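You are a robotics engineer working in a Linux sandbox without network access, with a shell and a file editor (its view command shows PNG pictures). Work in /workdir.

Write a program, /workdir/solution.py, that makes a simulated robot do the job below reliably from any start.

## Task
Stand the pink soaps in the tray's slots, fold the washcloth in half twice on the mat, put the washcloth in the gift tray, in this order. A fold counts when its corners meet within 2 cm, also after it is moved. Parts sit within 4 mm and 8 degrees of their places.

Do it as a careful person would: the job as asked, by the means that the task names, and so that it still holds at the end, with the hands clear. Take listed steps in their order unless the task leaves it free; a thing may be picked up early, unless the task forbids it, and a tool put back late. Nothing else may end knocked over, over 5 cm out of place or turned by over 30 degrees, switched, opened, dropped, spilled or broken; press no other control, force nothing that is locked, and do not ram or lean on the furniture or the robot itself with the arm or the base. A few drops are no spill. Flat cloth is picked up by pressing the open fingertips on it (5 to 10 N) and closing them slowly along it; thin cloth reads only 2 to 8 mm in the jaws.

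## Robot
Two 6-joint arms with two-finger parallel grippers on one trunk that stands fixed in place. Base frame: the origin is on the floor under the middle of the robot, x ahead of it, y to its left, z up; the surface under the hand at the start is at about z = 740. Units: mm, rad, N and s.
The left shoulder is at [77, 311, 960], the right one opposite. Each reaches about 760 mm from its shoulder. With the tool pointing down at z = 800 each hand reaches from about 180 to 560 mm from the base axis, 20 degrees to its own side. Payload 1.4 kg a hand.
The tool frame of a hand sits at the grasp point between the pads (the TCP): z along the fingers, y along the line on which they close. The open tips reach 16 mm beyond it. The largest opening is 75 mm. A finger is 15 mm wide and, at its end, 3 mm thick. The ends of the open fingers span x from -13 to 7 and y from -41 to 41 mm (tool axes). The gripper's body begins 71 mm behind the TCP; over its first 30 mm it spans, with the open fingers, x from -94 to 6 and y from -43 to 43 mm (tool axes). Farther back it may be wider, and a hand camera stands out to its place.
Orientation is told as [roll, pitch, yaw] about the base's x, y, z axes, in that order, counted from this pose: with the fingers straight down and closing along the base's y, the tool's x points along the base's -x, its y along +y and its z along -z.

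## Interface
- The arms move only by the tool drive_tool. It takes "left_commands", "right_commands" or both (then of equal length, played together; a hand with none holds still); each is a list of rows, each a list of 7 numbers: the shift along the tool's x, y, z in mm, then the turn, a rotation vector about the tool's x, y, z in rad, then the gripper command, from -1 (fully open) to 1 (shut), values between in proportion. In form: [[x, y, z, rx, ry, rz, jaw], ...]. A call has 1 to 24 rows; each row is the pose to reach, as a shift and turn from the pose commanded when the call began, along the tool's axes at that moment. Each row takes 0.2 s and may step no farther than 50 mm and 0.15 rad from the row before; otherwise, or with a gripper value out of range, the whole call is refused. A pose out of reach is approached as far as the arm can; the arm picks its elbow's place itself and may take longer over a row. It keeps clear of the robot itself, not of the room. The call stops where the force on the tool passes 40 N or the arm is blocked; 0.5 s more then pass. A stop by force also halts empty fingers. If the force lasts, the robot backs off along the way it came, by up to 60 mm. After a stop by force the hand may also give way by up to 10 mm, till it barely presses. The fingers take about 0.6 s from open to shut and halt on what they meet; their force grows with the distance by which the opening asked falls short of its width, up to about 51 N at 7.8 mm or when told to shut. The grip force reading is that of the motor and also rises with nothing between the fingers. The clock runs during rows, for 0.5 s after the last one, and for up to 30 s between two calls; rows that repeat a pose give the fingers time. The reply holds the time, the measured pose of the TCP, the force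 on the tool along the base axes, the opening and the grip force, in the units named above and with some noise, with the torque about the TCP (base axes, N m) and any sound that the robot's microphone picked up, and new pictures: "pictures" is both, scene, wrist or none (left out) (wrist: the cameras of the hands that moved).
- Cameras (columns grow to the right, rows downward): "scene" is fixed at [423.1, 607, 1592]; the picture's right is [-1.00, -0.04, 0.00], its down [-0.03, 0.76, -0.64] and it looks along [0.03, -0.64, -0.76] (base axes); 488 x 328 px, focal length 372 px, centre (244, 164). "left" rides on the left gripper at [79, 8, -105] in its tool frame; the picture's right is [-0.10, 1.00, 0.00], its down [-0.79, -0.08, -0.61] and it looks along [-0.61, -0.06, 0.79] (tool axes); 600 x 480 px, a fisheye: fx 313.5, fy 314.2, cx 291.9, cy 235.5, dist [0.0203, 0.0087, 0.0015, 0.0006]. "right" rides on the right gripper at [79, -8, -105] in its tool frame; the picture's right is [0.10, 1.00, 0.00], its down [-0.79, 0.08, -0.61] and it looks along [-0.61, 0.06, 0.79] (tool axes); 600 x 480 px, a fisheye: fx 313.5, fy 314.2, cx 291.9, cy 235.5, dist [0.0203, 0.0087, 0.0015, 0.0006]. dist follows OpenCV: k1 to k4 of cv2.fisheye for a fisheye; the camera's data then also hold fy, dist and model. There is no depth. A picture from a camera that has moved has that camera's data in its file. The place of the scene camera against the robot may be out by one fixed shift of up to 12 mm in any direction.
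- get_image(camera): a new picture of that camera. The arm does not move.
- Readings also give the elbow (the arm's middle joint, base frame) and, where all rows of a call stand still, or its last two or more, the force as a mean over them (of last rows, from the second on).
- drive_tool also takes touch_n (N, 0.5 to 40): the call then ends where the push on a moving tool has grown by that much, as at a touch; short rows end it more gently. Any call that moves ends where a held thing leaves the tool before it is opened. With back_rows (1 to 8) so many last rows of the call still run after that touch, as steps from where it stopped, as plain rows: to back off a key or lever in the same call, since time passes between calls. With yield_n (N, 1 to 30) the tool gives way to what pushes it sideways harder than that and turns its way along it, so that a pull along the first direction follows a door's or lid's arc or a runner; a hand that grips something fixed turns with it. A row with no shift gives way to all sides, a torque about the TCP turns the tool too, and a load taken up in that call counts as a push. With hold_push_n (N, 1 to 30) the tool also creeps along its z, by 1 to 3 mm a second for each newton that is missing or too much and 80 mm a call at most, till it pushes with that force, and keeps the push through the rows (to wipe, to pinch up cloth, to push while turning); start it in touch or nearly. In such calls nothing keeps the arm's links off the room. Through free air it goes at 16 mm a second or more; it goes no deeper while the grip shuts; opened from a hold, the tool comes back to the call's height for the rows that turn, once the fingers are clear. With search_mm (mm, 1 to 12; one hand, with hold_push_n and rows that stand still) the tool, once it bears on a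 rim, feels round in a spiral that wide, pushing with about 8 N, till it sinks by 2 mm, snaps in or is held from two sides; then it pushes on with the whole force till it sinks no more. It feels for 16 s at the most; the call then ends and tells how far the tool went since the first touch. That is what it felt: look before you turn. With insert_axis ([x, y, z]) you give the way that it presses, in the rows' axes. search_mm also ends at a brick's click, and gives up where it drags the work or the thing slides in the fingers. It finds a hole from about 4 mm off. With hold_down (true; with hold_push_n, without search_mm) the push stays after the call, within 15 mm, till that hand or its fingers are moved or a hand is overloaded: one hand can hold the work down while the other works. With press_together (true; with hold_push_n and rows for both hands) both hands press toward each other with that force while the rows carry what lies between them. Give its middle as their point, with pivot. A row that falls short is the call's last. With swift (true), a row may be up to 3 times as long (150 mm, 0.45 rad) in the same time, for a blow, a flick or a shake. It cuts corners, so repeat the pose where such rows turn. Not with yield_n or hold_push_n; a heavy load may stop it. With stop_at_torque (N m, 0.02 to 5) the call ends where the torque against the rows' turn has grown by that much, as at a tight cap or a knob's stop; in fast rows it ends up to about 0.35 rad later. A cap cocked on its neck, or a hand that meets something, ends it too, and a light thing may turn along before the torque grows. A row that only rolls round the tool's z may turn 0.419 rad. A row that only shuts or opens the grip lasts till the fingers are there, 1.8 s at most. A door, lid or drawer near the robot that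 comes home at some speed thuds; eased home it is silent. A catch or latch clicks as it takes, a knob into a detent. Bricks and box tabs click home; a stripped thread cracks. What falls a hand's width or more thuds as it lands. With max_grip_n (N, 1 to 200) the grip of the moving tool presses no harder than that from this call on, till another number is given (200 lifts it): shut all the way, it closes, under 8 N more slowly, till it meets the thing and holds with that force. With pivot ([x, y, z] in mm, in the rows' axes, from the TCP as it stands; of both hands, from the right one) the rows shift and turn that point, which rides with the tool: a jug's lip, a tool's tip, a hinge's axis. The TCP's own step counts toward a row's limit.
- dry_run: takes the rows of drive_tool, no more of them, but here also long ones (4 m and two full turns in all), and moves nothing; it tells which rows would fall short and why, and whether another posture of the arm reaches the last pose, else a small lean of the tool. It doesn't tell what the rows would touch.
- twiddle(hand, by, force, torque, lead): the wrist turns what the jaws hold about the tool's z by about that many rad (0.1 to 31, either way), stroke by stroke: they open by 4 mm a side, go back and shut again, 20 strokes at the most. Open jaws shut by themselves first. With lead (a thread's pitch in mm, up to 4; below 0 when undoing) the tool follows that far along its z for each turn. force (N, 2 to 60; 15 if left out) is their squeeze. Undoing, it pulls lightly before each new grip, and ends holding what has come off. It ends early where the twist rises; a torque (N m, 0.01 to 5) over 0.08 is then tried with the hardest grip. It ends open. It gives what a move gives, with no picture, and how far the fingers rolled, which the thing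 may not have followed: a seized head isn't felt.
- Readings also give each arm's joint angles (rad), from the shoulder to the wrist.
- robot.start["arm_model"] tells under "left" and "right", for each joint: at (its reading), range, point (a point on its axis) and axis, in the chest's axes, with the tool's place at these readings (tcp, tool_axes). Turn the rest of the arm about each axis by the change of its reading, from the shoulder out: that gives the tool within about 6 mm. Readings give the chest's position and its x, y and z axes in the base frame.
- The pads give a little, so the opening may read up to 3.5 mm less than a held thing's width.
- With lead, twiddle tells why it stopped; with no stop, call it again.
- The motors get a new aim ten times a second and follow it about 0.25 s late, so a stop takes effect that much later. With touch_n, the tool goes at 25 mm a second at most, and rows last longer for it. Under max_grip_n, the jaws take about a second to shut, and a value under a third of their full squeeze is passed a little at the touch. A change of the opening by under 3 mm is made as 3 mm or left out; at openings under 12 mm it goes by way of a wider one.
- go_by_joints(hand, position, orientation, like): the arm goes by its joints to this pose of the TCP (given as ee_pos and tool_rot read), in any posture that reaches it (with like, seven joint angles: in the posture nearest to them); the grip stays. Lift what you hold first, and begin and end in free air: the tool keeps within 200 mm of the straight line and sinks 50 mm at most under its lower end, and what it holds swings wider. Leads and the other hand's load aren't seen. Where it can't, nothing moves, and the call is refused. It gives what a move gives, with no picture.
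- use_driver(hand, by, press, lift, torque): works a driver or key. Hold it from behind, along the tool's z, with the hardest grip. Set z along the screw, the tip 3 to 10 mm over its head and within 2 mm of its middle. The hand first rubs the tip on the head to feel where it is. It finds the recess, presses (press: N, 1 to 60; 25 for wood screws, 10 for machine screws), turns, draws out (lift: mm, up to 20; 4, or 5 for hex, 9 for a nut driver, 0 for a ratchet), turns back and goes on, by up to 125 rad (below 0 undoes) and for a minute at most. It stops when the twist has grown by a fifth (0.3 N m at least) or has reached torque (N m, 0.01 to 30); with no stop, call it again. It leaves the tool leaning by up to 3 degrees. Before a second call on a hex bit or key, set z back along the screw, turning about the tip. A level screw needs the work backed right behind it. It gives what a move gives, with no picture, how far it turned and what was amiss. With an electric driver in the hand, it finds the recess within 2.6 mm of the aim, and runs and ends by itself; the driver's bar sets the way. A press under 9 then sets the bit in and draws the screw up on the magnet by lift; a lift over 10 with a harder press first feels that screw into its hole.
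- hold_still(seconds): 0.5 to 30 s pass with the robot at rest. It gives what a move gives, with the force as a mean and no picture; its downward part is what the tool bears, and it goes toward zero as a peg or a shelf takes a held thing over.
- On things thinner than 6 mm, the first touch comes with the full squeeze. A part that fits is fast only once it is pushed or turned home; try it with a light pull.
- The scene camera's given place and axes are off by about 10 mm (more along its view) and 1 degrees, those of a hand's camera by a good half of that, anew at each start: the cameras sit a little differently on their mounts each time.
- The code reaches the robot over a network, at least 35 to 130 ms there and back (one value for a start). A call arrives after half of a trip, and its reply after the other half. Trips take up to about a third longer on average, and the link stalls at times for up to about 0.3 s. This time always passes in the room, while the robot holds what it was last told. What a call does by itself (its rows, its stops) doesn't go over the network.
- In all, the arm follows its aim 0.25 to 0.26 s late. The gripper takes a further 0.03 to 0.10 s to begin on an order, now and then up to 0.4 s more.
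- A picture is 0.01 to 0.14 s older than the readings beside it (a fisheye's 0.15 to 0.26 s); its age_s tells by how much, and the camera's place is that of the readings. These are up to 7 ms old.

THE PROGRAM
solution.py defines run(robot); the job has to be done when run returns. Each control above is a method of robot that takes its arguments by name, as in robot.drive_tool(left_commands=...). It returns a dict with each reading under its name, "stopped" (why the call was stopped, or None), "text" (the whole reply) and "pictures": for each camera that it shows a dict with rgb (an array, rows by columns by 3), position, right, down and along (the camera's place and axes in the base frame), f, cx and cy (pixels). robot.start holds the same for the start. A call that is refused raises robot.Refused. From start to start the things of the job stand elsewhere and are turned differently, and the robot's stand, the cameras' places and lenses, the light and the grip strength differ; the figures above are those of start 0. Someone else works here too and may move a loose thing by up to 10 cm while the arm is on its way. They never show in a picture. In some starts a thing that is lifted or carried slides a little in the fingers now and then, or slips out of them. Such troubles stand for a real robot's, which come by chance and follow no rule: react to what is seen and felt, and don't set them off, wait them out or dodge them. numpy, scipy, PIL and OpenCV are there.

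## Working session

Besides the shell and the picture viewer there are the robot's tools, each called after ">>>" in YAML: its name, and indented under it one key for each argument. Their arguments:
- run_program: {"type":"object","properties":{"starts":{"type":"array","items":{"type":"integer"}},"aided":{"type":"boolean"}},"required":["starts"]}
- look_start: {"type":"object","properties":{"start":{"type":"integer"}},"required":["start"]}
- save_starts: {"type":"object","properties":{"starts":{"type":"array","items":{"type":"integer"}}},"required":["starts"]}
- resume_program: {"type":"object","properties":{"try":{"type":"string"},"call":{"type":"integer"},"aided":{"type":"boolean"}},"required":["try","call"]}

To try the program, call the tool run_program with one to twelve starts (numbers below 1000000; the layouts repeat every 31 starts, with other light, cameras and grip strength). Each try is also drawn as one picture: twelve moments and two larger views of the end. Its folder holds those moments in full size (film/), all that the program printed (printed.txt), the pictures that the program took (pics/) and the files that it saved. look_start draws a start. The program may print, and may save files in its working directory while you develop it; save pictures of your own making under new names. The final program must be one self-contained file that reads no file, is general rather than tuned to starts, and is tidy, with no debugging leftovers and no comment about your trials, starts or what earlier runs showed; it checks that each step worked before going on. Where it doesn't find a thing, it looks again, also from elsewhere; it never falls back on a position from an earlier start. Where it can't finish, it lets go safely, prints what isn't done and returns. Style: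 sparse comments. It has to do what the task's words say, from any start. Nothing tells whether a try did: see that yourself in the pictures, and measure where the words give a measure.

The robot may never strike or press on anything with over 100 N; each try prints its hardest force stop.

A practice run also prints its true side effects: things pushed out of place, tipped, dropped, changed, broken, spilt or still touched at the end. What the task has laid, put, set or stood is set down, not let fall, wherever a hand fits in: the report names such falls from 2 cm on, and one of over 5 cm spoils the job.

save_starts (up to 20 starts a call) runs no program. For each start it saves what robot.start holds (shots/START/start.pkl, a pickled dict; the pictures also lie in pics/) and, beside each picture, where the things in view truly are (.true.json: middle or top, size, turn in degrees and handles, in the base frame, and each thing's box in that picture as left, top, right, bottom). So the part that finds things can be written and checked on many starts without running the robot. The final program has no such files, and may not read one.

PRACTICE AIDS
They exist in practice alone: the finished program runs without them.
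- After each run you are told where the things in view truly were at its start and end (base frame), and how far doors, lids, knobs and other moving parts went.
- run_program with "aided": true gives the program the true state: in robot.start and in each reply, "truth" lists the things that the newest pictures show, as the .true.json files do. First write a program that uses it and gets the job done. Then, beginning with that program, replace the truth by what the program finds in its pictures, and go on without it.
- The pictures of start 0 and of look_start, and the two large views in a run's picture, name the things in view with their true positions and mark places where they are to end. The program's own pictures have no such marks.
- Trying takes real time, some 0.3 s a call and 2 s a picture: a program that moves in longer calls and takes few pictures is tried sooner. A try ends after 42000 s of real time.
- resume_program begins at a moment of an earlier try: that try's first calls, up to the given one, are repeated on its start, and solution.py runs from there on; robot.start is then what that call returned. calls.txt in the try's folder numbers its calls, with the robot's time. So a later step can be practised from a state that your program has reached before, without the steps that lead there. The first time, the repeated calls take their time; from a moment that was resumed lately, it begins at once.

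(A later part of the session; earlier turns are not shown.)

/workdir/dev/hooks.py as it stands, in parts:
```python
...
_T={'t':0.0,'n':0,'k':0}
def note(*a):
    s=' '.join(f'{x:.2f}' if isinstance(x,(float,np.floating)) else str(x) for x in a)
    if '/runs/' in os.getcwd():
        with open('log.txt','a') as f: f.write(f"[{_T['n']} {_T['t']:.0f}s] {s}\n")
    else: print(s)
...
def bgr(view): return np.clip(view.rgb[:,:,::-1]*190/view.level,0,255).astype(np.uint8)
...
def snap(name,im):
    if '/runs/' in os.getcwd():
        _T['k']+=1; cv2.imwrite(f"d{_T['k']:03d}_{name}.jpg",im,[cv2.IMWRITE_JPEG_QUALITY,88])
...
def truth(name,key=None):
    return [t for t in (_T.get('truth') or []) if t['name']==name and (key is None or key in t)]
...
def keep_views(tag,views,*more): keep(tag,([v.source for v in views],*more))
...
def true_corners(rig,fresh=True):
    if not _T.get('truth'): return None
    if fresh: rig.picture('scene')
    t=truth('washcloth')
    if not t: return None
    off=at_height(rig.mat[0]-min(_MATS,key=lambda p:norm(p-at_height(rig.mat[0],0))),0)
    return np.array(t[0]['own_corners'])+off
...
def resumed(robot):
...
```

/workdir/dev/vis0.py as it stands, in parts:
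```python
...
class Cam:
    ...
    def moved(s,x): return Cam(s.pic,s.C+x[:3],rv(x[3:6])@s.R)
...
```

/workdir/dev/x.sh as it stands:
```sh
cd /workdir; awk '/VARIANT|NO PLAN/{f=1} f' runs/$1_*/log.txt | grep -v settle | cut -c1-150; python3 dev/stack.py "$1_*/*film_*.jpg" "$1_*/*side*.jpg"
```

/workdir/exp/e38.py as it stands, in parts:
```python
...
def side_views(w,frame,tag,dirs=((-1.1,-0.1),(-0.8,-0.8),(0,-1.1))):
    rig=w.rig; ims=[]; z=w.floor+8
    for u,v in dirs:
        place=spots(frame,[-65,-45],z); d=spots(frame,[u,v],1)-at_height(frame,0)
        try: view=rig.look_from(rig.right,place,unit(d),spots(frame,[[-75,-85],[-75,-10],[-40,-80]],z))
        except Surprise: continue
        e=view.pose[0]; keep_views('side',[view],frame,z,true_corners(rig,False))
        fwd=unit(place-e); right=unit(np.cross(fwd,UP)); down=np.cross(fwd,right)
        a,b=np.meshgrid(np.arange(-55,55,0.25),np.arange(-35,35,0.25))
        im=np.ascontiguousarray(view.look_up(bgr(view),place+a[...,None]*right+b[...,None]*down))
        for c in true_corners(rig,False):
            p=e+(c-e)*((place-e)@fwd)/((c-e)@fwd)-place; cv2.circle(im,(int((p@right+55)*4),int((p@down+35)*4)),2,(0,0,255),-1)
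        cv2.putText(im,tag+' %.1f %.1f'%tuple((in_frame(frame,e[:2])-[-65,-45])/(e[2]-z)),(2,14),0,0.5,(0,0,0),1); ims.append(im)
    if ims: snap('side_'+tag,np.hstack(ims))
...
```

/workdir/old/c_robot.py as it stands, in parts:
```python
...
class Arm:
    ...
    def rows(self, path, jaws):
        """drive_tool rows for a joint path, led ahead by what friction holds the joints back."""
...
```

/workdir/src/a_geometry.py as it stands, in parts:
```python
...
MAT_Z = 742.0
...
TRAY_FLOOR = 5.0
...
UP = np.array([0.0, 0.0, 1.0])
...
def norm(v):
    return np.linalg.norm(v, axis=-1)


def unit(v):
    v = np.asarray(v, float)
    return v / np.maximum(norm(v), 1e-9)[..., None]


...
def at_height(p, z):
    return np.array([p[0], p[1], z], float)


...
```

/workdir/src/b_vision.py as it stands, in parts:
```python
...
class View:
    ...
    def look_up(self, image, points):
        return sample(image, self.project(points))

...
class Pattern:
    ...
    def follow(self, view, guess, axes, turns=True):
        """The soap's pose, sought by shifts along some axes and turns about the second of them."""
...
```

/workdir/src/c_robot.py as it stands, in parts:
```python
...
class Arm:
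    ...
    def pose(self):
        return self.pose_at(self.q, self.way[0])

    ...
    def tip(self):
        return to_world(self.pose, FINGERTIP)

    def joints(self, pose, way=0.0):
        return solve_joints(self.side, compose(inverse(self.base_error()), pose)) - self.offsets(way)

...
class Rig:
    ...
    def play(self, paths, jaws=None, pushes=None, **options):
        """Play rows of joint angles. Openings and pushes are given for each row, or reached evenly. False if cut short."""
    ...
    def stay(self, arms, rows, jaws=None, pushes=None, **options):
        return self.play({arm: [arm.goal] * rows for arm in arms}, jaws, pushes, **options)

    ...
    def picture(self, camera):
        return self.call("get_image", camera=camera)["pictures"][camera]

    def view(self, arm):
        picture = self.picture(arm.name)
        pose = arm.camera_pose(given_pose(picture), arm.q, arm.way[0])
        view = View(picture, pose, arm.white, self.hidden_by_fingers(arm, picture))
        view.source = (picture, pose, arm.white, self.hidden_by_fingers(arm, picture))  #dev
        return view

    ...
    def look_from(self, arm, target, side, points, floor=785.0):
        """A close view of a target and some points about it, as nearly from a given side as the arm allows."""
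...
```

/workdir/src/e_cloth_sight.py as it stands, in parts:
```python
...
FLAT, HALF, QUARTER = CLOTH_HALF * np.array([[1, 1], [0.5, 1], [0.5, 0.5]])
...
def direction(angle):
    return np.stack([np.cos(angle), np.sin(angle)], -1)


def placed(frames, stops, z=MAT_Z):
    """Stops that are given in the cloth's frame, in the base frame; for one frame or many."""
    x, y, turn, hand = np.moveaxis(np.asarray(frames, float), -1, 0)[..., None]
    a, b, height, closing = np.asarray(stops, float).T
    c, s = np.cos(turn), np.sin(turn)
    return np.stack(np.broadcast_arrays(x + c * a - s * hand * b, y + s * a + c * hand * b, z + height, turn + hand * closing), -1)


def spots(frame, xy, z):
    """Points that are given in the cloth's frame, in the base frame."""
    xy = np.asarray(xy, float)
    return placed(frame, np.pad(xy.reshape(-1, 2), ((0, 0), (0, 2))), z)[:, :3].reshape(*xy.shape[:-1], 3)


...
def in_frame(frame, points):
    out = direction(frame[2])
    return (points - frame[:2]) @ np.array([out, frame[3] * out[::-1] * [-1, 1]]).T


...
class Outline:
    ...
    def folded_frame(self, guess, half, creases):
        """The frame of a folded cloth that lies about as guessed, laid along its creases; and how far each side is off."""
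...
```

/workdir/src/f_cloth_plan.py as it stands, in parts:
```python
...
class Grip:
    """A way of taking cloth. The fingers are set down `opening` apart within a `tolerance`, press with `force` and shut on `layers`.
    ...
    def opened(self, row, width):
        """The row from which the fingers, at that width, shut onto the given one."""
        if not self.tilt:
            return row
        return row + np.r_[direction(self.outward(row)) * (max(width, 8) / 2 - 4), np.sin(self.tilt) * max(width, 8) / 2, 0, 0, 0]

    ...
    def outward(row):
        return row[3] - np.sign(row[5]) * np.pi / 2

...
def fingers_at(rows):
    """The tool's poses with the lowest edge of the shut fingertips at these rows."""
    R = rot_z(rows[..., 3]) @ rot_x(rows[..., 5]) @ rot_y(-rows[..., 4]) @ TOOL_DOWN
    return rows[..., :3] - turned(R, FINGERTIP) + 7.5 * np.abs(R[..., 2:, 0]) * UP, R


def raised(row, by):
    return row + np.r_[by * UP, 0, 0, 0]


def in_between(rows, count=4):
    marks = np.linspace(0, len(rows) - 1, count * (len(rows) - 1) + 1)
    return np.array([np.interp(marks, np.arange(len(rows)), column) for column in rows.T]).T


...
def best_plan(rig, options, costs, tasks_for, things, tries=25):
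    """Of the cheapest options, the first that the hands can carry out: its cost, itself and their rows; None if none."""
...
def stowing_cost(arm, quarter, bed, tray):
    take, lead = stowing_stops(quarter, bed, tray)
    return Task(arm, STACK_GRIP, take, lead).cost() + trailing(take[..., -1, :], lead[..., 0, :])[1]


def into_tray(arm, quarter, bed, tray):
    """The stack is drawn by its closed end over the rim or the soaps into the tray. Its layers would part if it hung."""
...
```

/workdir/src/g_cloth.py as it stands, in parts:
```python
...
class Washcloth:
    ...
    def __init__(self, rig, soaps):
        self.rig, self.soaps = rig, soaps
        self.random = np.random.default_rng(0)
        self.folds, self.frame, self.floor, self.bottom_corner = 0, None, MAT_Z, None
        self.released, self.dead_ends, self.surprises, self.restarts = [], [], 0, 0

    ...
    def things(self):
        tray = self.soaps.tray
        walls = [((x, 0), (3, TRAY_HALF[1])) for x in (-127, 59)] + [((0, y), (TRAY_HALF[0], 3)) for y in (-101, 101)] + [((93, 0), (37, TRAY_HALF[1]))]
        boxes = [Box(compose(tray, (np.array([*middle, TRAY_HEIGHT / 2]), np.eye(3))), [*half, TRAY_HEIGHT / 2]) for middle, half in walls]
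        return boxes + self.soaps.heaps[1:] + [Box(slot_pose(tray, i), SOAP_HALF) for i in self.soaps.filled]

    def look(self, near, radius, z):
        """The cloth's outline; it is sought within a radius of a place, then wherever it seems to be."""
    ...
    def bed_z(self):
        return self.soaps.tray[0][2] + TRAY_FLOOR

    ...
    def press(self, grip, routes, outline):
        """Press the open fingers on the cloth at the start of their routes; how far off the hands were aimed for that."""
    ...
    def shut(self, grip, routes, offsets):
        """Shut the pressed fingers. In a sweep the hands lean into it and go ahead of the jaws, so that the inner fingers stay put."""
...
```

```bash
cd /workdir && cat dev/hooks.py dev/build.py dev/sum.py dev/stack.py
```

```text
import pickle, os, time
np.set_printoptions(precision=2,suppress=True,linewidth=220)
_T={'t':0.0,'n':0,'k':0}
def note(*a):
    s=' '.join(f'{x:.2f}' if isinstance(x,(float,np.floating)) else str(x) for x in a)
    if '/runs/' in os.getcwd():
        with open('log.txt','a') as f: f.write(f"[{_T['n']} {_T['t']:.0f}s] {s}\n")
    else: print(s)
def keep(name,obj):
    if '/runs/' in os.getcwd():
        _T['k']+=1
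        with open(f"k{_T['k']:03d}_{name}.pkl",'wb') as f: pickle.dump(obj,f)
def bgr(view): return np.clip(view.rgb[:,:,::-1]*190/view.level,0,255).astype(np.uint8)
def show_fit(fit,k=2,crop=False):
    out=[]
    for v in dict.fromkeys(m[0] for m in fit.marks):
        im=cv2.resize(bgr(v),None,fx=k,fy=k,interpolation=cv2.INTER_CUBIC)
        for m in fit.marks:
            if m[0] is not v: continue
            for a,b,f in zip(*m[1:]):
                if np.abs(a).max()>2000: continue
                cv2.circle(im,tuple(np.int32((a*k+(k-1)/2)*8)),7,(0,255,0) if f else (255,80,0),-1,cv2.LINE_AA,3)
                if f: cv2.circle(im,tuple(np.int32((b*k+(k-1)/2)*8)),5,(0,0,255),-1,cv2.LINE_AA,3)
        if crop:
            P=np.vstack([m[1] for m in fit.marks if m[0] is v]); c=np.int32((P.min(0)+P.max(0))/2*k); r=int(crop*k)
            c=np.clip(c,0,im.shape[1::-1]); im=np.pad(im,((r,r),(r,r),(0,0)))[c[1]:c[1]+2*r,c[0]:c[0]+2*r]
        out.append(im)
    return out
def snap(name,im):
    if '/runs/' in os.getcwd():
        _T['k']+=1; cv2.imwrite(f"d{_T['k']:03d}_{name}.jpg",im,[cv2.IMWRITE_JPEG_QUALITY,88])
def calibrated(robot):
    rig=Rig(robot); key='/workdir/ck/cal_%s.pkl'%('_'.join('%.1f'%v for v in rig.scene_pose[0]))
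    if os.path.exists(key):
        d=pickle.load(open(key,'rb'))
        for a in rig.arms: a.__dict__.update(d[a.name])
        rig.scene_pose,rig.scene_white,mat=d['scene']; rig.mat=mat
        for a in rig.arms:
            if robot.start[a.name+'_gripper_force']>15: a.jaw=0
        if robot.start['time_s']<1: rig.stay(rig.arms,2,{a:75 for a in rig.arms}); rig.park(*rig.arms)
    else:
        Survey(rig).run(); mat=rig.mat
        d={a.name:{k:getattr(a,k) for k in ('errors','white','hidden','tips','mounts')} for a in rig.arms}; d['scene']=(rig.scene_pose,rig.scene_white,mat)
        pickle.dump(d,open(key,'wb'))
    return rig,mat
def truth(name,key=None):
    return [t for t in (_T.get('truth') or []) if t['name']==name and (key is None or key in t)]
def shot(rig,tag,cams=('scene','left','right')):
    ims=[]
    for c in cams[::-1]:
        im=rig.picture(c)['rgb'][:,:,::-1]
        if c=='scene': im=cv2.resize(im[40:,90:400],None,fx=480/288,fy=480/288,interpolation=cv2.INTER_CUBIC)[:480]
        else: im=im[:400,60:540]; im=np.pad(im,((0,80),(0,0),(0,0)))
        ims.append(np.clip(im*(200/np.percentile(im,90)),0,255).astype(np.uint8))
    im=np.ascontiguousarray(np.hstack(ims[::-1])); cv2.putText(im,tag,(5,20),0,0.7,(0,0,255),2); snap(tag,im)
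    t=truth('washcloth')
    note(tag,*[(a.name[0],np.round(a.pose[0]).astype(int).tolist(),round(a.width,1),np.round(a.force).astype(int).tolist()) for a in rig.arms],*([np.int32(t[0]['own_corners']).tolist(),t[0].get('lies_open'),t[0].get('top_z')] if t else []))
def snap_fit(tag,fit,crop=False,k=2):
    if _T.get('fits'):
        ims=show_fit(fit,k,crop); h=max(i.shape[0] for i in ims); im=np.hstack([np.pad(i,((0,h-i.shape[0]),(0,0),(0,0))) for i in ims])
        cv2.putText(im,'%s %d/%d'%(tag,fit.support,fit.in_sight),(5,20),0,0.6,(0,0,255),2); snap(tag,im); _T.setdefault('ims',[]).append(im)
def keep_views(tag,views,*more): keep(tag,([v.source for v in views],*more))
def show_pose(p): return np.r_[p[0],np.degrees(heading(p[1][:,0]))]
def diff(a,b): return np.r_[to_local(b,a[0]),np.degrees(rotvec(b[1].T@a[1]))]
_MATS=[[x,y,0] for x in (388,438,488) for y in (-90,-40,10)]+[[423,-338,0],[387,-303,0]]
def true_corners(rig,fresh=True):
    if not _T.get('truth'): return None
    if fresh: rig.picture('scene')
    t=truth('washcloth')
    if not t: return None
    off=at_height(rig.mat[0]-min(_MATS,key=lambda p:norm(p-at_height(rig.mat[0],0))),0)
    return np.array(t[0]['own_corners'])+off
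def cloth_truth(rig):
    C=true_corners(rig)
    if C is None: return ''
    fr=_T.get('frame')
    if fr is not None:
        D=C[:,:2]-fr[:2]; u=direction(fr[2]); C=np.c_[D@u,fr[3]*(D@(u[::-1]*[-1,1])),C[:,2]]
    return 'C '+' '.join('(%.0f,%.0f,%.0f)'%(c[0],c[1],c[2]-MAT_Z) for c in C)+' span %.0f'%max(norm((a-b)[:2]) for a in C for b in C)
def outline_picture(o,views):
    pts=o.grid.points(o.z); ims=[]
    for v in views:
        im=np.ascontiguousarray(v.look_up(bgr(v),pts))
        cv2.polylines(im,[np.int32((o.contour-o.grid.origin)/o.grid.step)[:,::-1]],True,(255,0,0),1)
        for p,h,d in o.corners():
            a=np.int32((p[:2]-o.grid.origin)/o.grid.step)[::-1]; cv2.circle(im,tuple(map(int,a)),4,(0,0,255),1)
        im=np.ascontiguousarray(im[::-1,::-1])
        for p,h,d in o.corners():
            a=np.array(o.grid.shape)[::-1]-np.int32((p[:2]-o.grid.origin)/o.grid.step)[::-1]; cv2.putText(im,'%.1f'%d,(int(a[0])+5,int(a[1])),0,0.5,(0,0,255),1)
        ims.append(im[66:-66,66:-66])
    return np.hstack(ims)
def snap_outline(o,views): snap('outline',outline_picture(o,views))
def resumed(robot):
    rig,mat=calibrated(robot); soaps=Soaps(rig); key='/workdir/ck/tray_%s.pkl'%('_'.join('%.1f'%v for v in rig.scene_pose[0]))
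    if os.path.exists(key): soaps.tray,soaps.filled,soaps.heaps=pickle.load(open(key,'rb'))
    else:
        import json,re
        S=int(re.search(r'start(\d+)',os.getcwd()).group(1))%31
        t=[x for c in ('scene','right','left') for x in json.load(open(f'/workdir/shots/{S}/pics/000_{c}.true.json'))['things'] if x['name']=='gift tray' and 'centre' in x][0]
        turn=[v for k,v in t.items() if 'turn' in k or 'yaw' in k][0]
        soaps.tray=(np.array(t.get('centre',t.get('top')),float),rot_z(np.radians(turn))); soaps.filled=[0,1,2,3]
        soaps.take_stock(); pickle.dump((soaps.tray,soaps.filled,[h.__dict__|{'grid':h.grid.__dict__} for h in soaps.heaps]),open(key,'wb'))
    for i,h in enumerate(soaps.heaps):
        if isinstance(h,dict):
            g=Grid.__new__(Grid); g.__dict__.update(h['grid']); soaps.heaps[i]=Heap(g,h['mask'],h['top'])
    soaps.scene=rig.scene_view()
    return rig,Washcloth(rig,soaps)
def collect(w,frame,corner,z,tag):
    rig=w.rig; place=placed(frame,[[*corner,0,0]],z)[0,:3]; arm=w.nearer_arm(place); views=[]; got=[]
    for u,v in ((0,0),(0.29,0.29),(0,1.0),(0.71,0.71),(1.2,0)):
        d=placed(frame,[[u*np.sign(corner[0]),v*np.sign(corner[1]),1,0]],0)[0,:3]-at_height(frame,0)
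        views.append(rig.look_from(arm,place,unit(d))); e=views[-1].pose[0]
        got.append(np.r_[(in_frame(frame,e[:2])-corner)*np.sign(corner)/(e[2]-z),norm(e-place)/100].round(1).tolist())
    keep_views('rim_'+tag,views,frame,corner,z,true_corners(rig)); note('collected',tag,got)
def local_corners(rig,frame): return in_frame(frame,true_corners(rig)[:,:2])
def true_near(rig,frame,corner):
    C=true_corners(rig,False)
    if C is None: return ''
    L=np.c_[in_frame(frame,C[:,:2]),C[:,2]-MAT_Z]; L=L[norm(L[:,:2]-corner)<70]
    return 'true '+' '.join('(%.0f,%.0f,%.0f)'%tuple(c) for c in L[np.argsort(L[:,2])])
def cloth_only(robot):
    rig,mat=calibrated(robot); soaps=Soaps(rig); soaps.take_stock(); loose=soaps.loose
    soaps.heaps+=[Box(s,SOAP_HALF) for s in loose]
    return rig,Washcloth(rig,soaps)
import sys,glob,re
mode=sys.argv[1] if len(sys.argv)>1 else 'dev'
parts=[open(f).read() for f in sorted(glob.glob('/workdir/src/*.py'))]
src=''.join(parts)
if mode=='final':
    src='\n'.join(l for l in src.split('\n') if not l.rstrip().endswith('#dev')).rstrip()+'\n'
else:
    src+='\n'+open('/workdir/dev/hooks.py').read()
    if mode!='dev': src+='\n'+open(mode).read()
compile(src,'solution.py','exec'); open('/workdir/solution.py','w').write(src)
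import symtable,builtins
top=symtable.symtable(src,'s','exec'); known={s.get_name() for s in top.get_symbols() if s.is_assigned() or s.is_imported() or s.is_namespace()}|set(dir(builtins)); used=set()
def walk(t):
    for s in t.get_symbols():
        if s.is_global() and s.is_referenced():
            used.add(s.get_name())
            if s.get_name() not in known: print('UNDEFINED',s.get_name(),'in',t.get_name(),t.get_lineno())
    for c in t.get_children(): walk(c)
walk(top)
attrs=set(re.findall(r'def (\w+)',src))|set(re.findall(r'\.(\w+)\b(?=[^\n(]*=)',src))|set(re.findall(r'__dict__|source',src))
for m in set(re.findall(r'\b(?:self|rig|arm|grip|outline|w)\.(\w+)',src))-attrs: print('ATTR?',m)
if mode=='final':
    for n in sorted(set(re.findall(r'def (\w+)',src))|{k for k in known if k.isupper()}):
        if len(re.findall(r'\b'+n+r'\b',src))==1 and n not in ('run','__init__'): print('UNUSED',n)
# one line per try
import glob,re,sys
for pat in sys.argv[1:]:
  for f in sorted(glob.glob('/workdir/runs/%s*/log.txt'%pat)):
    L=open(f).read().split('\n'); ev=[]
    for l in L:
        m=re.match(r'\[(\d+) (\d+)s\] (.*)',l)
        if not m: continue
        t=m.group(3); sp=re.search(r'span (\d+)',t); sp=sp.group(1) if sp else ''
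        if t.startswith('SOAPS DONE'): ev.append('soaps@%s/%ss'%m.group(1,2))
        elif t.startswith('SPREAD'): ev.append('S')
        elif t.startswith('DRAG'): ev.append('D')
        elif t.startswith('FOLD 1'): ev.append('F1@'+m.group(1))
        elif t.startswith('FOLD 2'): ev.append('F2')
        elif t.startswith('stroked'): ev.append('~')
        elif t.startswith('QUARTER'): ev.append('Q'+sp)
        elif t.startswith('  spread'): ev.append('(%s)'%t.split()[1])
        elif t.startswith('STOW'): ev.append('stow%s@%s'%(sp,m.group(1)))
        elif t.startswith('IN TRAY'): ev.append('T'+sp)
        elif t.startswith('patted'): ev.append('P'+sp)
        elif t.startswith('UNFOLD'): ev.append('UNFOLD@'+m.group(1))
        elif t.startswith('SURPRISE'): ev.append('<%s>'%' '.join(t.split()[1:])[:38])
        elif t.startswith('  !'): ev.append('!')
        elif t.startswith(('JAMMED','SITS HIGH','DRAW TRAY')): ev.append(t[:9].strip())
        elif t.startswith('CLOTH DONE'): ev.append('DONE %s z%s'%(sp,sorted(int(z) for z in re.findall(r',(-?\d+)\)',t))))
        elif t.startswith('TROUBLE'): ev.append(t[:60])
    out=[]
    for e in ev:
        if out and out[-1][0]==e: out[-1][1]+=1
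        else: out.append([e,1])
    print(f.split('/')[-2].replace('_start','_'),' '.join(e+('x%d'%n if n>1 else '') for e,n in out))
import sys,glob,cv2,numpy as np
F=sum([sorted(glob.glob('/workdir/runs/'+a)) for a in sys.argv[1:]],[]); ims=[cv2.imread(f) for f in F]
w=max(i.shape[1] for i in ims); cv2.imwrite('/workdir/out/a.png',np.vstack([np.pad(i,((0,2),(0,w-i.shape[1]),(0,0))) for i in ims]))
```

```bash
cd /workdir && sh dev/x.sh 073_start36; grep -n "QUARTER\|STOW\|  at \|shut\|pressed" runs/073_start36/log.txt | tail -16 | cut -c1-170; sed -n 368,384p runs/073_start36/calls.txt | cut -c1-120
```

```text
162:[332 632s] pressed [-0.5 -0.3  6.5  3.6]
169:[350 655s] pressed [-2.9 -0.8  5.8  6.9]
170:[352 658s] shut (7.7, array([ 1.02, -1.88])) C (-63,-144,18) (-45,124,24) (-49,129,3) (-69,-140,4) span 273
175:[366 674s] QUARTER [424.27 116.26  -0.07  -1.  ] C (-60,-72,16) (-57,-74,22) (-65,-59,28) (-66,-66,4) span 16
184:[380 699s] STOW C (-60,-72,16) (-57,-74,22) (-65,-59,28) (-66,-66,4) span 16
186:[385 708s] pressed [-1.4 -2.3  6.4  8.2]
187:[387 710s] shut (8.5, array([-6.14, -3.94])) C (-60,-72,16) (-57,-74,22) (-63,-53,28) (-66,-66,4) span 21
188:[391 713s]   at 39 C (-62,-66,16) (-59,-68,21) (-68,-49,28) (-67,-64,4) span 21
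189:[394 715s]   at 42 C (-60,-64,15) (-57,-68,21) (-66,-49,27) (-65,-64,4) span 21
190:[397 717s]   at 42 C (-61,-66,15) (-58,-69,21) (-67,-51,27) (-66,-65,4) span 21
191:[400 719s]   at 45 C (-64,-75,15) (-61,-79,21) (-69,-59,26) (-70,-75,4) span 21
192:[403 721s]   at 46 C (-64,-71,13) (-61,-75,17) (-72,-53,31) (-70,-74,3) span 24
193:[406 722s]   at 32 C (-71,-54,50) (-69,-55,56) (-81,-30,53) (-78,-62,41) span 32
194:[408 724s]   at 20 C (-69,-60,36) (-66,-60,47) (-80,-46,38) (-75,-65,33) span 20
195:[414 729s]   at 87 C (-69,-59,34) (-66,-59,45) (-79,-44,37) (-76,-64,31) span 20
209:[443 782s] pressed [-0.7  1.9 20.2  1.7]
368 677.5 s get_image
369 677.7 s get_image
370 681.6 s drive_tool
371 681.8 s get_image
372 684.6 s drive_tool
373 684.7 s get_image
374 688.2 s drive_tool
375 691.6 s drive_tool
376 691.8 s get_image
377 694.2 s drive_tool
378 694.4 s get_image
379 698.8 s drive_tool
380 698.9 s get_image
381 703.1 s drive_tool
382 703.2 s get_image
383 705.1 s drive_tool
384 706.6 s drive_toolawk: fatal: cannot open file `runs/073_start36_*/log.txt' for reading: No such file or directory
Traceback (most recent call last):
  File "/workdir/dev/stack.py", line 3, in <module>
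    w=max(i.shape[1] for i in ims); cv2.imwrite('/workdir/out/a.png',np.vstack([np.pad(i,((0,2),(0,w-i.shape[1]),(0,0))) for i in ims]))
ValueError: max() iterable argument is empty
```

View /workdir/out/a.png

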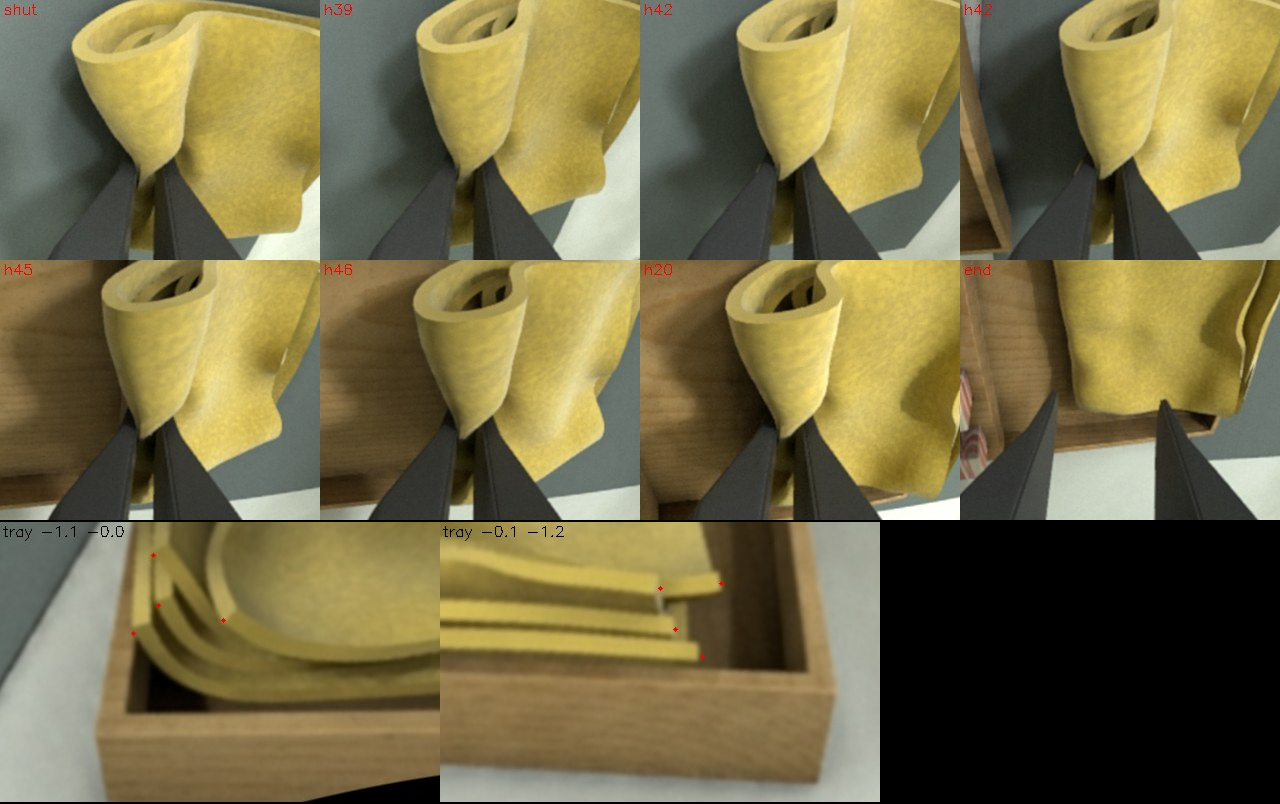

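```bash
cd /workdir && for s in 31 51; do echo == $s; awk '/FLAT/{f=1} f' runs/073_start$s/log.txt | grep -v "settle\|tray?\|folded?\|look\|plan " | tail -34 | cut -c1-200; done
```

```text
== 31
[590 1226s] pressed [-0.8  0.5  2.3  8.7] [-0.9 -0.3  2.1  9.3]
[591 1228s]   ! ['stops so far: 1, the hardest at 49 N', 'stopped in row 4 (right hand): the held thing left the tool; the commanded pose is now the measured one']
[591 1228s]   widths 30.00 29.60
[593 1235s] shut (7.8, array([-1.69,  0.19])) (6.6, array([-2.11, -0.25])) C (121,140,4) (-123,137,3) (-117,-141,4) (123,-129,18) span 369
[597 1242s] led (3.9, array([-7.15,  0.3 ,  0.03])) (5.9, array([-8.47, -0.56, -0.69])) C (-52,176,2) (-55,166,7) (-52,-112,11) (-74,-100,3) span 288
[610 1263s] HALF [441.09  20.    -0.    -1.  ] C (-56,-146,3) (-59,-135,7) (-51,142,11) (-73,130,3) span 288
[613 1266s]   seen [-53.2 141.3] [-74.2 141.6] ledges 21.0 0.4 true (-73,130,3) (-51,142,11)
[617 1273s]   seen [ -59.2 -135.5] [ -56.9 -145.2] ledges -1.1 9.7 true (-56,-146,3) (-59,-135,7)
[621 1281s] pressed [-1.2  0.3  6.2  3.1]
[625 1284s] stroked [-20. -72.] [  0. -26.] short [-0.02 -0.66] z 7.09 [ 3.5 -4.2  0.9] C (-56,-146,1) (-54,-153,5) (-66,123,11) (-73,130,3) span 284
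[630 1293s]   seen [-64.4 119.5] [-71.3 128.6] ledges 6.9 9.1 true (-73,130,3) (-66,123,11)
[637 1306s]   seen [ -54.1 -154.6] [ -57.9 -154.6] ledges 0.2 -0.0 true (-56,-146,1) (-55,-153,5)
[638 1306s] FOLD 2 [448.09  29.15  -0.05  -1.  ] -1.94 C (-69,-134,1) (-68,-141,5) (-67,135,11) (-73,142,3) span 284
[642 1314s] pressed [-2.6  1.5  5.9  6. ]
[644 1317s] shut (8.6, array([-2.81, -5.34])) C (-70,-134,1) (-70,-136,7) (-53,128,29) (-56,138,3) span 275
[647 1321s] led (8.6, array([ 0.41, -5.69,  3.89])) C (-70,-134,1) (-70,-137,6) (-52,-69,52) (-49,-53,26) span 87
[659 1338s] QUARTER [443.99 102.91  -0.11  -1.  ] C (-66,-57,1) (-66,-60,6) (-59,-74,8) (-66,-64,26) span 18
[662 1343s] SURPRISE a corner of the washcloth can't be made out
[671 1353s] QUARTER [447.52 102.63  -0.11  -1.  ] C (-69,-56,1) (-70,-59,6) (-63,-73,8) (-70,-63,26) span 18
[674 1356s]   seen [-70.  -65.6] [-70.5 -56.2] [-71.4 -64.4] [-64.1 -75.9] true (-69,-56,1) (-70,-59,6) (-63,-73,8) (-70,-63,26)
[674 1356s]   spread 20.6
[678 1362s] pressed [-0.2  0.9 15.1  2.1]
[682 1365s] stroked [-21. -10.] [-1. 11.] short [0.86 1.16] z 14.94 [-5.9  6.6  1.6] C (-69,-56,1) (-70,-58,6) (-63,-72,10) (-72,-58,27) span 17
[686 1370s]   seen [-74.6 -60.9] [-70.5 -56.2] [-75.6 -59.4] [-66.1 -74.4] true (-70,-56,1) (-71,-58,6) (-64,-72,9) (-73,-59,26)
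[686 1370s]   spread 18.7
[690 1378s] pressed [-0.3 -0.8 15.7  2.2]
[695 1382s] stroked [-17. -11.] [2. 7.] short [1.94 2.15] z 14.57 [-4.4  4.9  2.5] C (-69,-56,1) (-70,-58,6) (-63,-71,11) (-71,-57,28) span 16
[699 1386s]   seen [-72.8 -61.5] [-70.5 -56.2] [-74.1 -58.9] [-65.1 -74.4] true (-70,-56,1) (-71,-59,6) (-64,-72,10) (-73,-58,26)
[699 1386s]   spread 18.9
[703 1392s] pressed [-1.  -0.4 15.1  2.5]
[708 1396s] stroked [-19. -10.] [1. 7.] short [0.73 1.91] z 14.79 [-2.9  3.3  1.3] C (-69,-56,1) (-71,-58,6) (-63,-70,13) (-70,-56,29) span 16
[712 1400s]   seen [-72.8 -60.8] [-70.5 -56.2] [-74.1 -58.9] [-65.1 -73.9] true (-70,-56,1) (-71,-59,6) (-64,-71,11) (-73,-57,26)
[712 1400s]   spread 18.4
[712 1400s] TROUBLE would unfold
== 51
[261 471s] FLAT C (-138,136,8) (-134,-139,6) (140,-137,6) (139,135,5) span 390
[262 471s] FOLD 1 -1.00 C (-138,136,8) (-134,-139,6) (140,-137,6) (139,135,5) span 390
[269 488s] pressed [-0.  -0.   3.2  7.2] [-2.7  0.7  3.2  9.5]
[274 494s] pressed [ 0.3 -0.   3.2  8.8] [ 2.  -1.   3.3  8.7]
[278 499s] pressed [-0.   0.3  3.4  7.9] [ 1.  -0.5  3.5  7.8]
[280 503s] shut (4.3, array([ 0.71, -0.24])) (4.3, array([0.76, 0.59])) C (-116,137,8) (-112,-138,6) (121,-141,5) (123,137,5) span 366
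[284 512s] led (4.0, array([-4.81,  0.08,  1.62])) (4.0, array([-3.06,  0.67,  3.43])) C (-141,151,15) (-182,-120,12) (-191,-129,3) (-161,148,1) span 284
[296 530s] HALF [378.07  53.82  -0.02  -1.  ] C (-56,-135,15) (-51,138,12) (-58,148,3) (-75,-130,1) span 283
[300 537s]   seen [-54.6 135.1] [-60.7 145. ] ledges 6.1 9.9 true (-58,148,3) (-51,138,12)
[304 545s]   seen [ -56.4 -137.4] [ -74.  -137.7] ledges 17.6 0.3 true (-75,-130,1) (-56,-135,15)
[308 552s] pressed [-0.7 -1.1  7.4  2.3]
[311 555s] stroked [-20. -84.] [-21.  -2.] short [ 0.06 -1.58] z 8.77 [ 2.9 -0.6  0. ] C (-71,-135,13) (-51,138,12) (-58,148,3) (-79,-128,1) span 283
[316 566s]   seen [-52.  134.5] [-58.6 143. ] ledges 6.6 8.6 true (-58,148,3) (-51,138,12)
[320 573s]   seen [ -71.4 -136.3] [ -76.2 -136.3] ledges 4.8 -0.0 true (-79,-128,1) (-72,-135,13)
[321 573s] FOLD 2 [382.27  48.41   0.04  -1.  ] -2.45 C (-67,-145,13) (-64,129,12) (-72,138,3) (-74,-139,1) span 283
[325 581s] pressed [-1.7  0.8  6.4  6.4]
[327 584s] shut (6.5, array([ 2.5 , -5.19])) C (-69,-135,13) (-42,133,20) (-47,131,10) (-74,-139,2) span 273
[330 588s] led (6.2, array([ 1.27, -1.69,  3.93])) C (-70,-136,12) (-59,-80,49) (-14,-59,48) (-74,-139,1) span 99
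[341 607s] QUARTER [371.1  118.95   0.01  -1.  ] C (-64,-63,12) (-55,-71,16) (-65,-55,24) (-68,-66,1) span 19
[344 609s]   seen [-62.3 -58.2] [-65.1 -67.7] [-66.4 -68.6] [-53.4 -74.4] true (-68,-66,1) (-64,-63,12) (-55,-71,16) (-65,-55,24)
[344 609s]   spread 18.4
[348 616s] pressed [-0.6  0.4 15.6  3.9]
[352 619s] stroked [-23. -29.] [ -4. -11.] short [-1.59 -0.28] z 17.95 [ 3.  -3.1  0. ] C (-64,-66,12) (-55,-75,16) (-63,-60,27) (-68,-66,1) span 17
[356 624s]   seen [-64.6 -63.5] [-65.1 -67.7] [-66.6 -69.4] [-53.4 -78.4] true (-68,-66,1) (-64,-66,11) (-55,-74,16) (-66,-59,25)
[356 624s]   spread 18.7
[360 633s] pressed [-0.4  0.4 16.8  3.2]
[365 636s] stroked [-23. -30.] [-2. -6.] short [-1.27 -0.72] z 17.23 [ 2.  -2.4  0.7] C (-64,-69,13) (-54,-78,16) (-64,-63,27) (-68,-66,1) span 18
[369 642s]   seen [-66.1 -66.6] [-65.1 -67.7] [-67.6 -69.4] [-54.1 -82.1] true (-68,-66,1) (-64,-69,11) (-54,-77,16) (-66,-63,24)
[369 642s]   spread 19.6
[369 642s] TROUBLE would unfold
```

```bash
cd /workdir && cat > dev/t73.py <<'EOF'
# second folds: ledges before, slide of the hand, result
import glob,re,sys,numpy as np
def cs(l): return np.array([list(map(int,c)) for c in re.findall(r'\((-?\d+),(-?\d+),(-?\d+)\)',l.split(' C ')[1])])
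num=r'-?\d+\.?\d*(?:e-?\d+)?'
for f in sorted(sum([glob.glob('/workdir/runs/%s*/log.txt'%p) for p in sys.argv[1:]],[])):
    A=None; arm=''
    for l in open(f):
        if '  plan' in l: arm=re.findall(r"\('(\w+)', \[\[(.*?)\]",l); arm=arm and arm[0][0][0]+' '+arm[0][1].replace('.0','')
        if '] FOLD 2' in l and ' C (' in l:
            A=cs(l); fr=np.array(l.split('FOLD 2 [')[1].split(']')[0].split(),float); far=float(l.split('FOLD 2 [')[1].split(']')[1].split()[0]); who=arm
            st=[i for i in range(4) if A[i,1]<0]; ca=[i for i in range(4) if A[i,1]>0]
            if len(st)!=2: A=None; continue
            B,Tr=sorted(st,key=lambda i:A[i,2]); T1,T2=sorted(ca,key=lambda i:A[i,2]); out=np.array([-np.sin(fr[2]),np.cos(fr[2])])*fr[3]; S=None
        if A is not None and '] pressed' in l: p=np.array(re.findall(num,l.split('pressed')[1]),float)
        if A is not None and '] shut (' in l: v=np.array(re.findall(num,l.split('shut (')[1].split(' C ')[0]),float); S=cs(l)
        if A is not None and S is not None and '] QUARTER' in l:
            Q=cs(l); sp=np.linalg.norm(Q[:,None,:2]-Q[:,:2],axis=2).max()
            print(f.split('/')[-2].replace('_start','_').ljust(7),who.ljust(10),'h%+d'%fr[3],'ledge stay %3d carry %3d'%(A[B,1]-A[Tr,1],A[T1,1]-A[T2,1]),'far %4.1f'%far,'| press %4.1f z%4.1f F%4.1f slide %4.1f w%4.1f'%(p[:2]@out,p[2],p[3],v[1:3]@out,v[0]),'| stay %3d'%(S[B,1]-S[Tr,1]),'| Tr %3d T2-T1 %3d T1 %3d'%(Q[B,1]-Q[Tr,1],Q[T1,1]-Q[T2,1],Q[B,1]-Q[T1,1]),'x',(Q[[Tr,T2,T1],0]-Q[B,0]),'was',A[Tr,0]-A[B,0],A[T2,0]-A[T1,0],'span %d'%sp); A=None
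EOF
python3 dev/t73.py 054 057 058 059 062 065 073
```

```text
054_21  r 16, 0    h-1 ledge stay  11 carry   9 far -0.5 | press -0.4 z 3.3 F 6.5 slide -3.1 w 7.6 | stay   8 | Tr   7 T2-T1  12 T1  -9 x [6 7 1] was 6 4 span 16
054_21  r 15, 0    h-1 ledge stay   6 carry  14 far  0.2 | press -0.8 z 3.1 F 6.0 slide  0.2 w 6.8 | stay   6 | Tr   6 T2-T1  13 T1 -10 x [-3  4  0] was -2 3 span 16
054_22  r 17, 0    h-1 ledge stay   7 carry   9 far -4.1 | press  0.3 z 3.6 F 6.5 slide  1.3 w 9.5 | stay   4 | Tr   5 T2-T1  13 T1 -24 x [ 8  7 -5] was 9 10 span 31
054_22  r 15, 0    h-1 ledge stay   9 carry  12 far  0.6 | press  0.4 z 3.7 F 7.5 slide  3.0 w 6.1 | stay   9 | Tr   9 T2-T1  12 T1 -16 x [2 0 4] was 2 -2 span 25
054_4   r -0, 0    h-1 ledge stay  12 carry  12 far  3.0 | press -0.2 z 4.0 F 6.0 slide -2.1 w 6.5 | stay  11 | Tr  12 T2-T1   5 T1 -10 x [-1  2 -4] was 0 3 span 22
054_8   r 15, 0    h+1 ledge stay  14 carry  11 far -2.4 | press  1.8 z 3.0 F 7.3 slide  0.3 w 7.5 | stay  10 | Tr  11 T2-T1  11 T1   3 x [2 4 5] was 2 -5 span 14
057_1   l -28, 0   h+1 ledge stay   8 carry  15 far -0.6 | press  0.8 z 2.5 F 7.6 slide -5.6 w 6.2 | stay   8 | Tr   8 T2-T1  11 T1  -1 x [ 1 -1  2] was 0 -4 span 11
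057_23  l -12, 10  h+1 ledge stay  17 carry  11 far -1.7 | press  0.0 z 4.0 F 7.8 slide  2.0 w 7.5 | stay  13 | Tr  13 T2-T1  12 T1  -1 x [ 8  4 12] was 11 -6 span 15
057_25  l -46, 10  h+1 ledge stay   7 carry   9 far -1.4 | press -2.1 z 4.5 F 8.5 slide  3.6 w 7.5 | stay   1 | Tr   2 T2-T1  11 T1   9 x [-13  -4  -5] was -10 1 span 20
057_3   l -4, 10   h+1 ledge stay  -1 carry  14 far  1.2 | press  2.3 z 1.4 F 6.8 slide -3.5 w 7.8 | stay  -1 | Tr   2 T2-T1  10 T1  11 x [9 9 8] was 11 -6 span 22
057_3   l -4, 10   h+1 ledge stay  -1 carry   9 far -1.8 | press  2.2 z 1.2 F 6.4 slide  1.1 w 7.0 | stay  -2 | Tr  -2 T2-T1   8 T1   2 x [-7  0 -5] was -7 2 span 13
057_7   r 45, 20   h-1 ledge stay   9 carry  11 far  0.1 | press -1.2 z 6.3 F 7.9 slide  4.0 w 6.2 | stay   6 | Tr   6 T2-T1  13 T1  -9 x [5 2 2] was 6 -2 span 15
057_9   l -45, 10  h+1 ledge stay   7 carry   8 far -3.4 | press -1.6 z 4.3 F 6.6 slide  4.8 w 7.8 | stay   6 | Tr   5 T2-T1   7 T1  -9 x [-7 -5  0] was -7 -5 span 15
058_10  l -2, 10   h+1 ledge stay   2 carry  15 far  2.2 | press  2.0 z 3.5 F 6.6 slide -0.5 w 8.2 | stay   2 | Tr   3 T2-T1   2 T1  -2 x [-4 -5  3] was -4 -9 span 8
058_13  r 15, 0    h-1 ledge stay  12 carry  12 far  1.1 | press -0.1 z 3.6 F 6.7 slide -3.0 w 5.5 | stay   6 | Tr   6 T2-T1  12 T1  -3 x [-2 -3 -1] was 1 -5 span 12
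058_14  l -46, 10  h+1 ledge stay  10 carry  11 far  0.2 | press -2.7 z 5.2 F 8.1 slide  6.3 w 7.8 | stay   7 | Tr   7 T2-T1  11 T1 -10 x [ 3  2 -5] was 3 6 span 18
058_16  l -15, 10  h+1 ledge stay  10 carry   5 far -3.0 | press -1.0 z 4.9 F 7.1 slide  1.4 w 8.2 | stay   6 | Tr   7 T2-T1  13 T1   7 x [3 4 2] was 5 0 span 20
059_17  l 32, 10   h+1 ledge stay  12 carry  12 far  1.1 | press  2.8 z 4.7 F 8.3 slide -2.4 w 8.4 | stay   5 | Tr   6 T2-T1  14 T1   5 x [-2  4  6] was 0 -6 span 19
059_18  l -33, 0   h+1 ledge stay   5 carry  14 far  3.0 | press -0.6 z 3.7 F 6.9 slide -1.2 w 6.8 | stay   5 | Tr   7 T2-T1   3 T1  -3 x [5 0 3] was 6 -3 span 10
059_19  l -0, 10   h+1 ledge stay   8 carry  11 far  0.1 | press  1.0 z 3.7 F 7.0 slide  2.3 w 6.1 | stay   5 | Tr   7 T2-T1  11 T1  -3 x [ 4 11  7] was 6 6 span 13
062_20  l 4, 0     h+1 ledge stay  10 carry  12 far -1.1 | press -0.5 z 2.4 F 6.4 slide -4.3 w 7.2 | stay  10 | Tr  10 T2-T1   7 T1   1 x [ 1  4 -3] was 2 6 span 10
062_24  l 0, 0     h+1 ledge stay  11 carry  12 far  0.1 | press  1.8 z 0.9 F 5.8 slide  0.5 w 7.0 | stay   9 | Tr  11 T2-T1  11 T1  13 x [4 7 6] was 7 -1 span 25
062_26  l -53, 20  h+1 ledge stay   8 carry  12 far  1.7 | press -0.5 z 6.5 F 8.2 slide  8.4 w 7.8 | stay   3 | Tr   4 T2-T1  16 T1 -16 x [13 14 15] was 14 -5 span 21
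062_28  l -48, 10  h+1 ledge stay   8 carry  11 far  0.3 | press -1.3 z 3.7 F 7.0 slide  3.5 w 6.5 | stay   6 | Tr   6 T2-T1  13 T1 -14 x [6 5 0] was 8 -1 span 20
062_30  r 28, 0    h-1 ledge stay   9 carry   9 far  1.0 | press -0.2 z 3.3 F 5.3 slide -3.9 w 6.8 | stay   6 | Tr   7 T2-T1   9 T1  -7 x [-4 -6 -2] was -2 -5 span 14
065_33  r 47, 10   h+1 ledge stay  10 carry  14 far -0.6 | press  1.5 z 4.7 F 7.7 slide -0.6 w 6.7 | stay   5 | Tr   6 T2-T1   7 T1  -4 x [-6 -6 -3] was -4 -4 span 10
065_43  l -43, 0   h+1 ledge stay  10 carry  12 far -0.4 | press  0.0 z 1.7 F 5.6 slide -7.2 w 8.9 | stay   8 | Tr   8 T2-T1   9 T1   0 x [-2 -1  5] was 0 -8 span 10
065_57  l -44, 20  h+1 ledge stay   8 carry -12 far  0.2 | press -0.1 z 5.4 F 7.4 slide -1.6 w 8.4 | stay   3 | Tr   4 T2-T1 -11 T1   5 x [-3 -1 -1] was -2 5 span 11
065_60  l 15, 10   h+1 ledge stay   5 carry  12 far -1.1 | press  1.5 z 4.0 F 7.6 slide  2.1 w 7.4 | stay   4 | Tr   4 T2-T1  14 T1  -1 x [2 1 6] was 3 -5 span 14
065_89  l -14, 0   h+1 ledge stay   8 carry  14 far  1.8 | press  0.5 z 2.9 F 6.4 slide -1.8 w 8.0 | stay   5 | Tr   9 T2-T1   9 T1  -3 x [ 3 -1 -2] was 3 -3 span 13
073_31  l -3, 30   h-1 ledge stay   7 carry   7 far -1.9 | press -1.4 z 5.9 F 6.0 slide  5.5 w 8.6 | stay   2 | Tr   3 T2-T1  10 T1   7 x [0 7 0] was 1 6 span 18
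073_36  l -1, 20   h-1 ledge stay   7 carry  10 far -1.0 | press  0.8 z 5.8 F 6.9 slide  1.9 w 7.7 | stay   4 | Tr   6 T2-T1  15 T1  -7 x [6 9 1] was 5 4 span 17
073_51  l 2, 20    h-1 ledge stay   6 carry   9 far -2.5 | press -0.9 z 6.4 F 6.4 slide  5.3 w 6.5 | stay  -4 | Tr  -3 T2-T1  16 T1 -11 x [ 4 13  3] was 7 8 span 18
```

```bash
cd /workdir
cat > exp/e39.py <<'EOF'
import re as _re, glob as _glob
def before_stow(robot,run='073'):
    rig,w=resumed(robot); S=int(_re.search(r'start(\d+)',os.getcwd()).group(1))
    f=sorted(_glob.glob('/workdir/runs/%s_start%d/log.txt'%(run,S)))[-1]
    l=[l for l in open(f) if '] QUARTER' in l][-1]
    w.frame=np.array(l.split('QUARTER [')[1].split(']')[0].split(),float); w.folds=2
    outline=w.look(w.frame[:2],105,MAT_Z+9); w.frame,off=outline.folded_frame(w.frame,QUARTER,range(2))
    return rig,w,outline,S
def side_views(w,frame,tag,dirs=((-1.1,-0.1),(0,-1.1))):
    rig=w.rig; ims=[]; z=w.floor+8
    for u,v in dirs:
        place=spots(frame,[-65,-45],z); d=spots(frame,[u,v],1)-at_height(frame,0)
        try: view=rig.look_from(rig.right,place,unit(d),spots(frame,[[-75,-85],[-75,-10],[-40,-80]],z))
        except Surprise: continue
        e=view.pose[0]; keep_views('side',[view],frame,z,true_corners(rig,False))
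        fwd=unit(place-e); right=unit(np.cross(fwd,UP)); down=np.cross(fwd,right)
        a,b=np.meshgrid(np.arange(-55,55,0.25),np.arange(-35,35,0.25))
        im=np.ascontiguousarray(view.look_up(bgr(view),place+a[...,None]*right+b[...,None]*down))
        for c in true_corners(rig,False):
            p=e+(c-e)*((place-e)@fwd)/((c-e)@fwd)-place; cv2.circle(im,(int((p@right+55)*4),int((p@down+35)*4)),2,(0,0,255),-1)
        cv2.putText(im,tag+' %.1f %.1f'%tuple((in_frame(frame,e[:2])-[-65,-45])/(e[2]-z)),(2,14),0,0.5,(0,0,0),1); ims.append(im)
    if ims: snap('side_'+tag,np.hstack(ims))
def rel(rig,order):
    C=true_corners(rig); L=np.c_[in_frame(_T['frame'],C[:,:2]),C[:,2]-MAT_Z][order]
    t=truth('gift tray','centre')
    return 'B(%.0f,%.0f,%.0f) '%tuple(L[0])+' '.join('(%.0f,%.0f,%.0f)'%tuple(c) for c in L[1:]-L[0])+' span %.0f'%norm(L[:,None,:2]-L[:,:2]).max()+(' tray %s'%np.round(t[0]['centre'][:2]) if t else '')
def trial(w,outline,tag,G,H,way,sides=True):
    global STACK_GRIP,stowing_stops
    STACK_GRIP=G; rig=w.rig; arm=rig.right; quarter=w.frame
    def stowing_stops(quarter,bed,tray):
        take=placed(quarter,[(0,y,h,np.pi/2) for y,h in ((29,0),(29,22),(31,H))])
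        return take,placed(bed,[(0,y,h,np.pi/2) for y,h in way],tray[0][2]+TRAY_FLOOR)
    beds,askew=w.beds(quarter[3]); costs=stowing_cost(arm,quarter,beds,w.soaps.tray)+askew
    plan=best_plan(rig,beds,costs,lambda bed:[into_tray(arm,quarter,bed,w.soaps.tray)],w.things())
    if plan is None: note('NO PLAN',tag); return
    _T['frame']=quarter; note('VARIANT',tag); order=np.argsort(true_corners(rig)[:,2]); note('before',rel(rig,order))
    routes=plan[2]; rows=routes[arm]; w.shut(G,routes,w.press(G,routes,outline)); note('gripped',rel(rig,order)); ims=[]; hand=quarter[3]
    def pic(tag):
        im=rig.picture(arm.name)['rgb'][:,:,::-1][70:330,140:460]
        im=np.ascontiguousarray(np.clip(im*(200/np.percentile(im,90)),0,255).astype(np.uint8)); cv2.putText(im,tag,(3,14),0,0.5,(0,0,255),1); ims.append(im)
    def at(row):
        out=G.outward(row); _T['frame']=np.r_[row[:2]-29*direction(out),out-hand*np.pi/2,hand]; note('  at',round(arm.tip[2]-MAT_Z),rel(rig,order))
    rig.stay([arm],1,pushes={arm:np.zeros(3)}); marks=[0,2,6,9,len(rows)-1]
    for a,b in zip(marks,marks[1:]):
        rig.follow({arm:zip(*fingers_at(in_between(rows[a:b+1],3)[1:]))},20); at(rows[b])
        if b!=2: pic('h%.0f'%(arm.tip[2]-MAT_Z))
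    release(w,G,arm,rows[-1]); pic('end'); _T['frame']=plan[1]; note('released',rel(rig,order))
    snap('film_',np.hstack(ims)); w.floor=w.bed_z(); w.frame=plan[1]
    if sides: side_views(w,moved(plan[1],across=way[-1][0]-34),'tray')
def release(w,G,arm,row):
    rig=w.rig; steps=[(14,0),(21,0),(28,0),(35,0),(35,0),(42,9),(50,18),(58,27),(58,50),(58,70)]
    path=[arm.joints(fingers_at(raised(G.opened(row,x),h)),arm.way[0]) for x,h in steps]
    rig.play({arm:path},{arm:np.r_[0,[x for x,_ in steps[:-1]]]})
EOF
cat > exp/e39a.py <<'EOF'
def run(robot):
    rig,w,outline,S=before_stow(robot)
    trial(w,outline,'b.8 H64',Grip(58,7,0.22,4,8,bracing=0.8),64,((-45,61),(0,44),(34,26),(44,16),(44,9)))
EOF
cat > dev/b2.sh <<'EOF'
cd /workdir; cat "$@" > /tmp/exp_joined.py; python3 dev/build.py /tmp/exp_joined.py
EOF
sh dev/b2.sh exp/e39.py exp/e39a.py; ls ck | wc -l
```

```text
21
```

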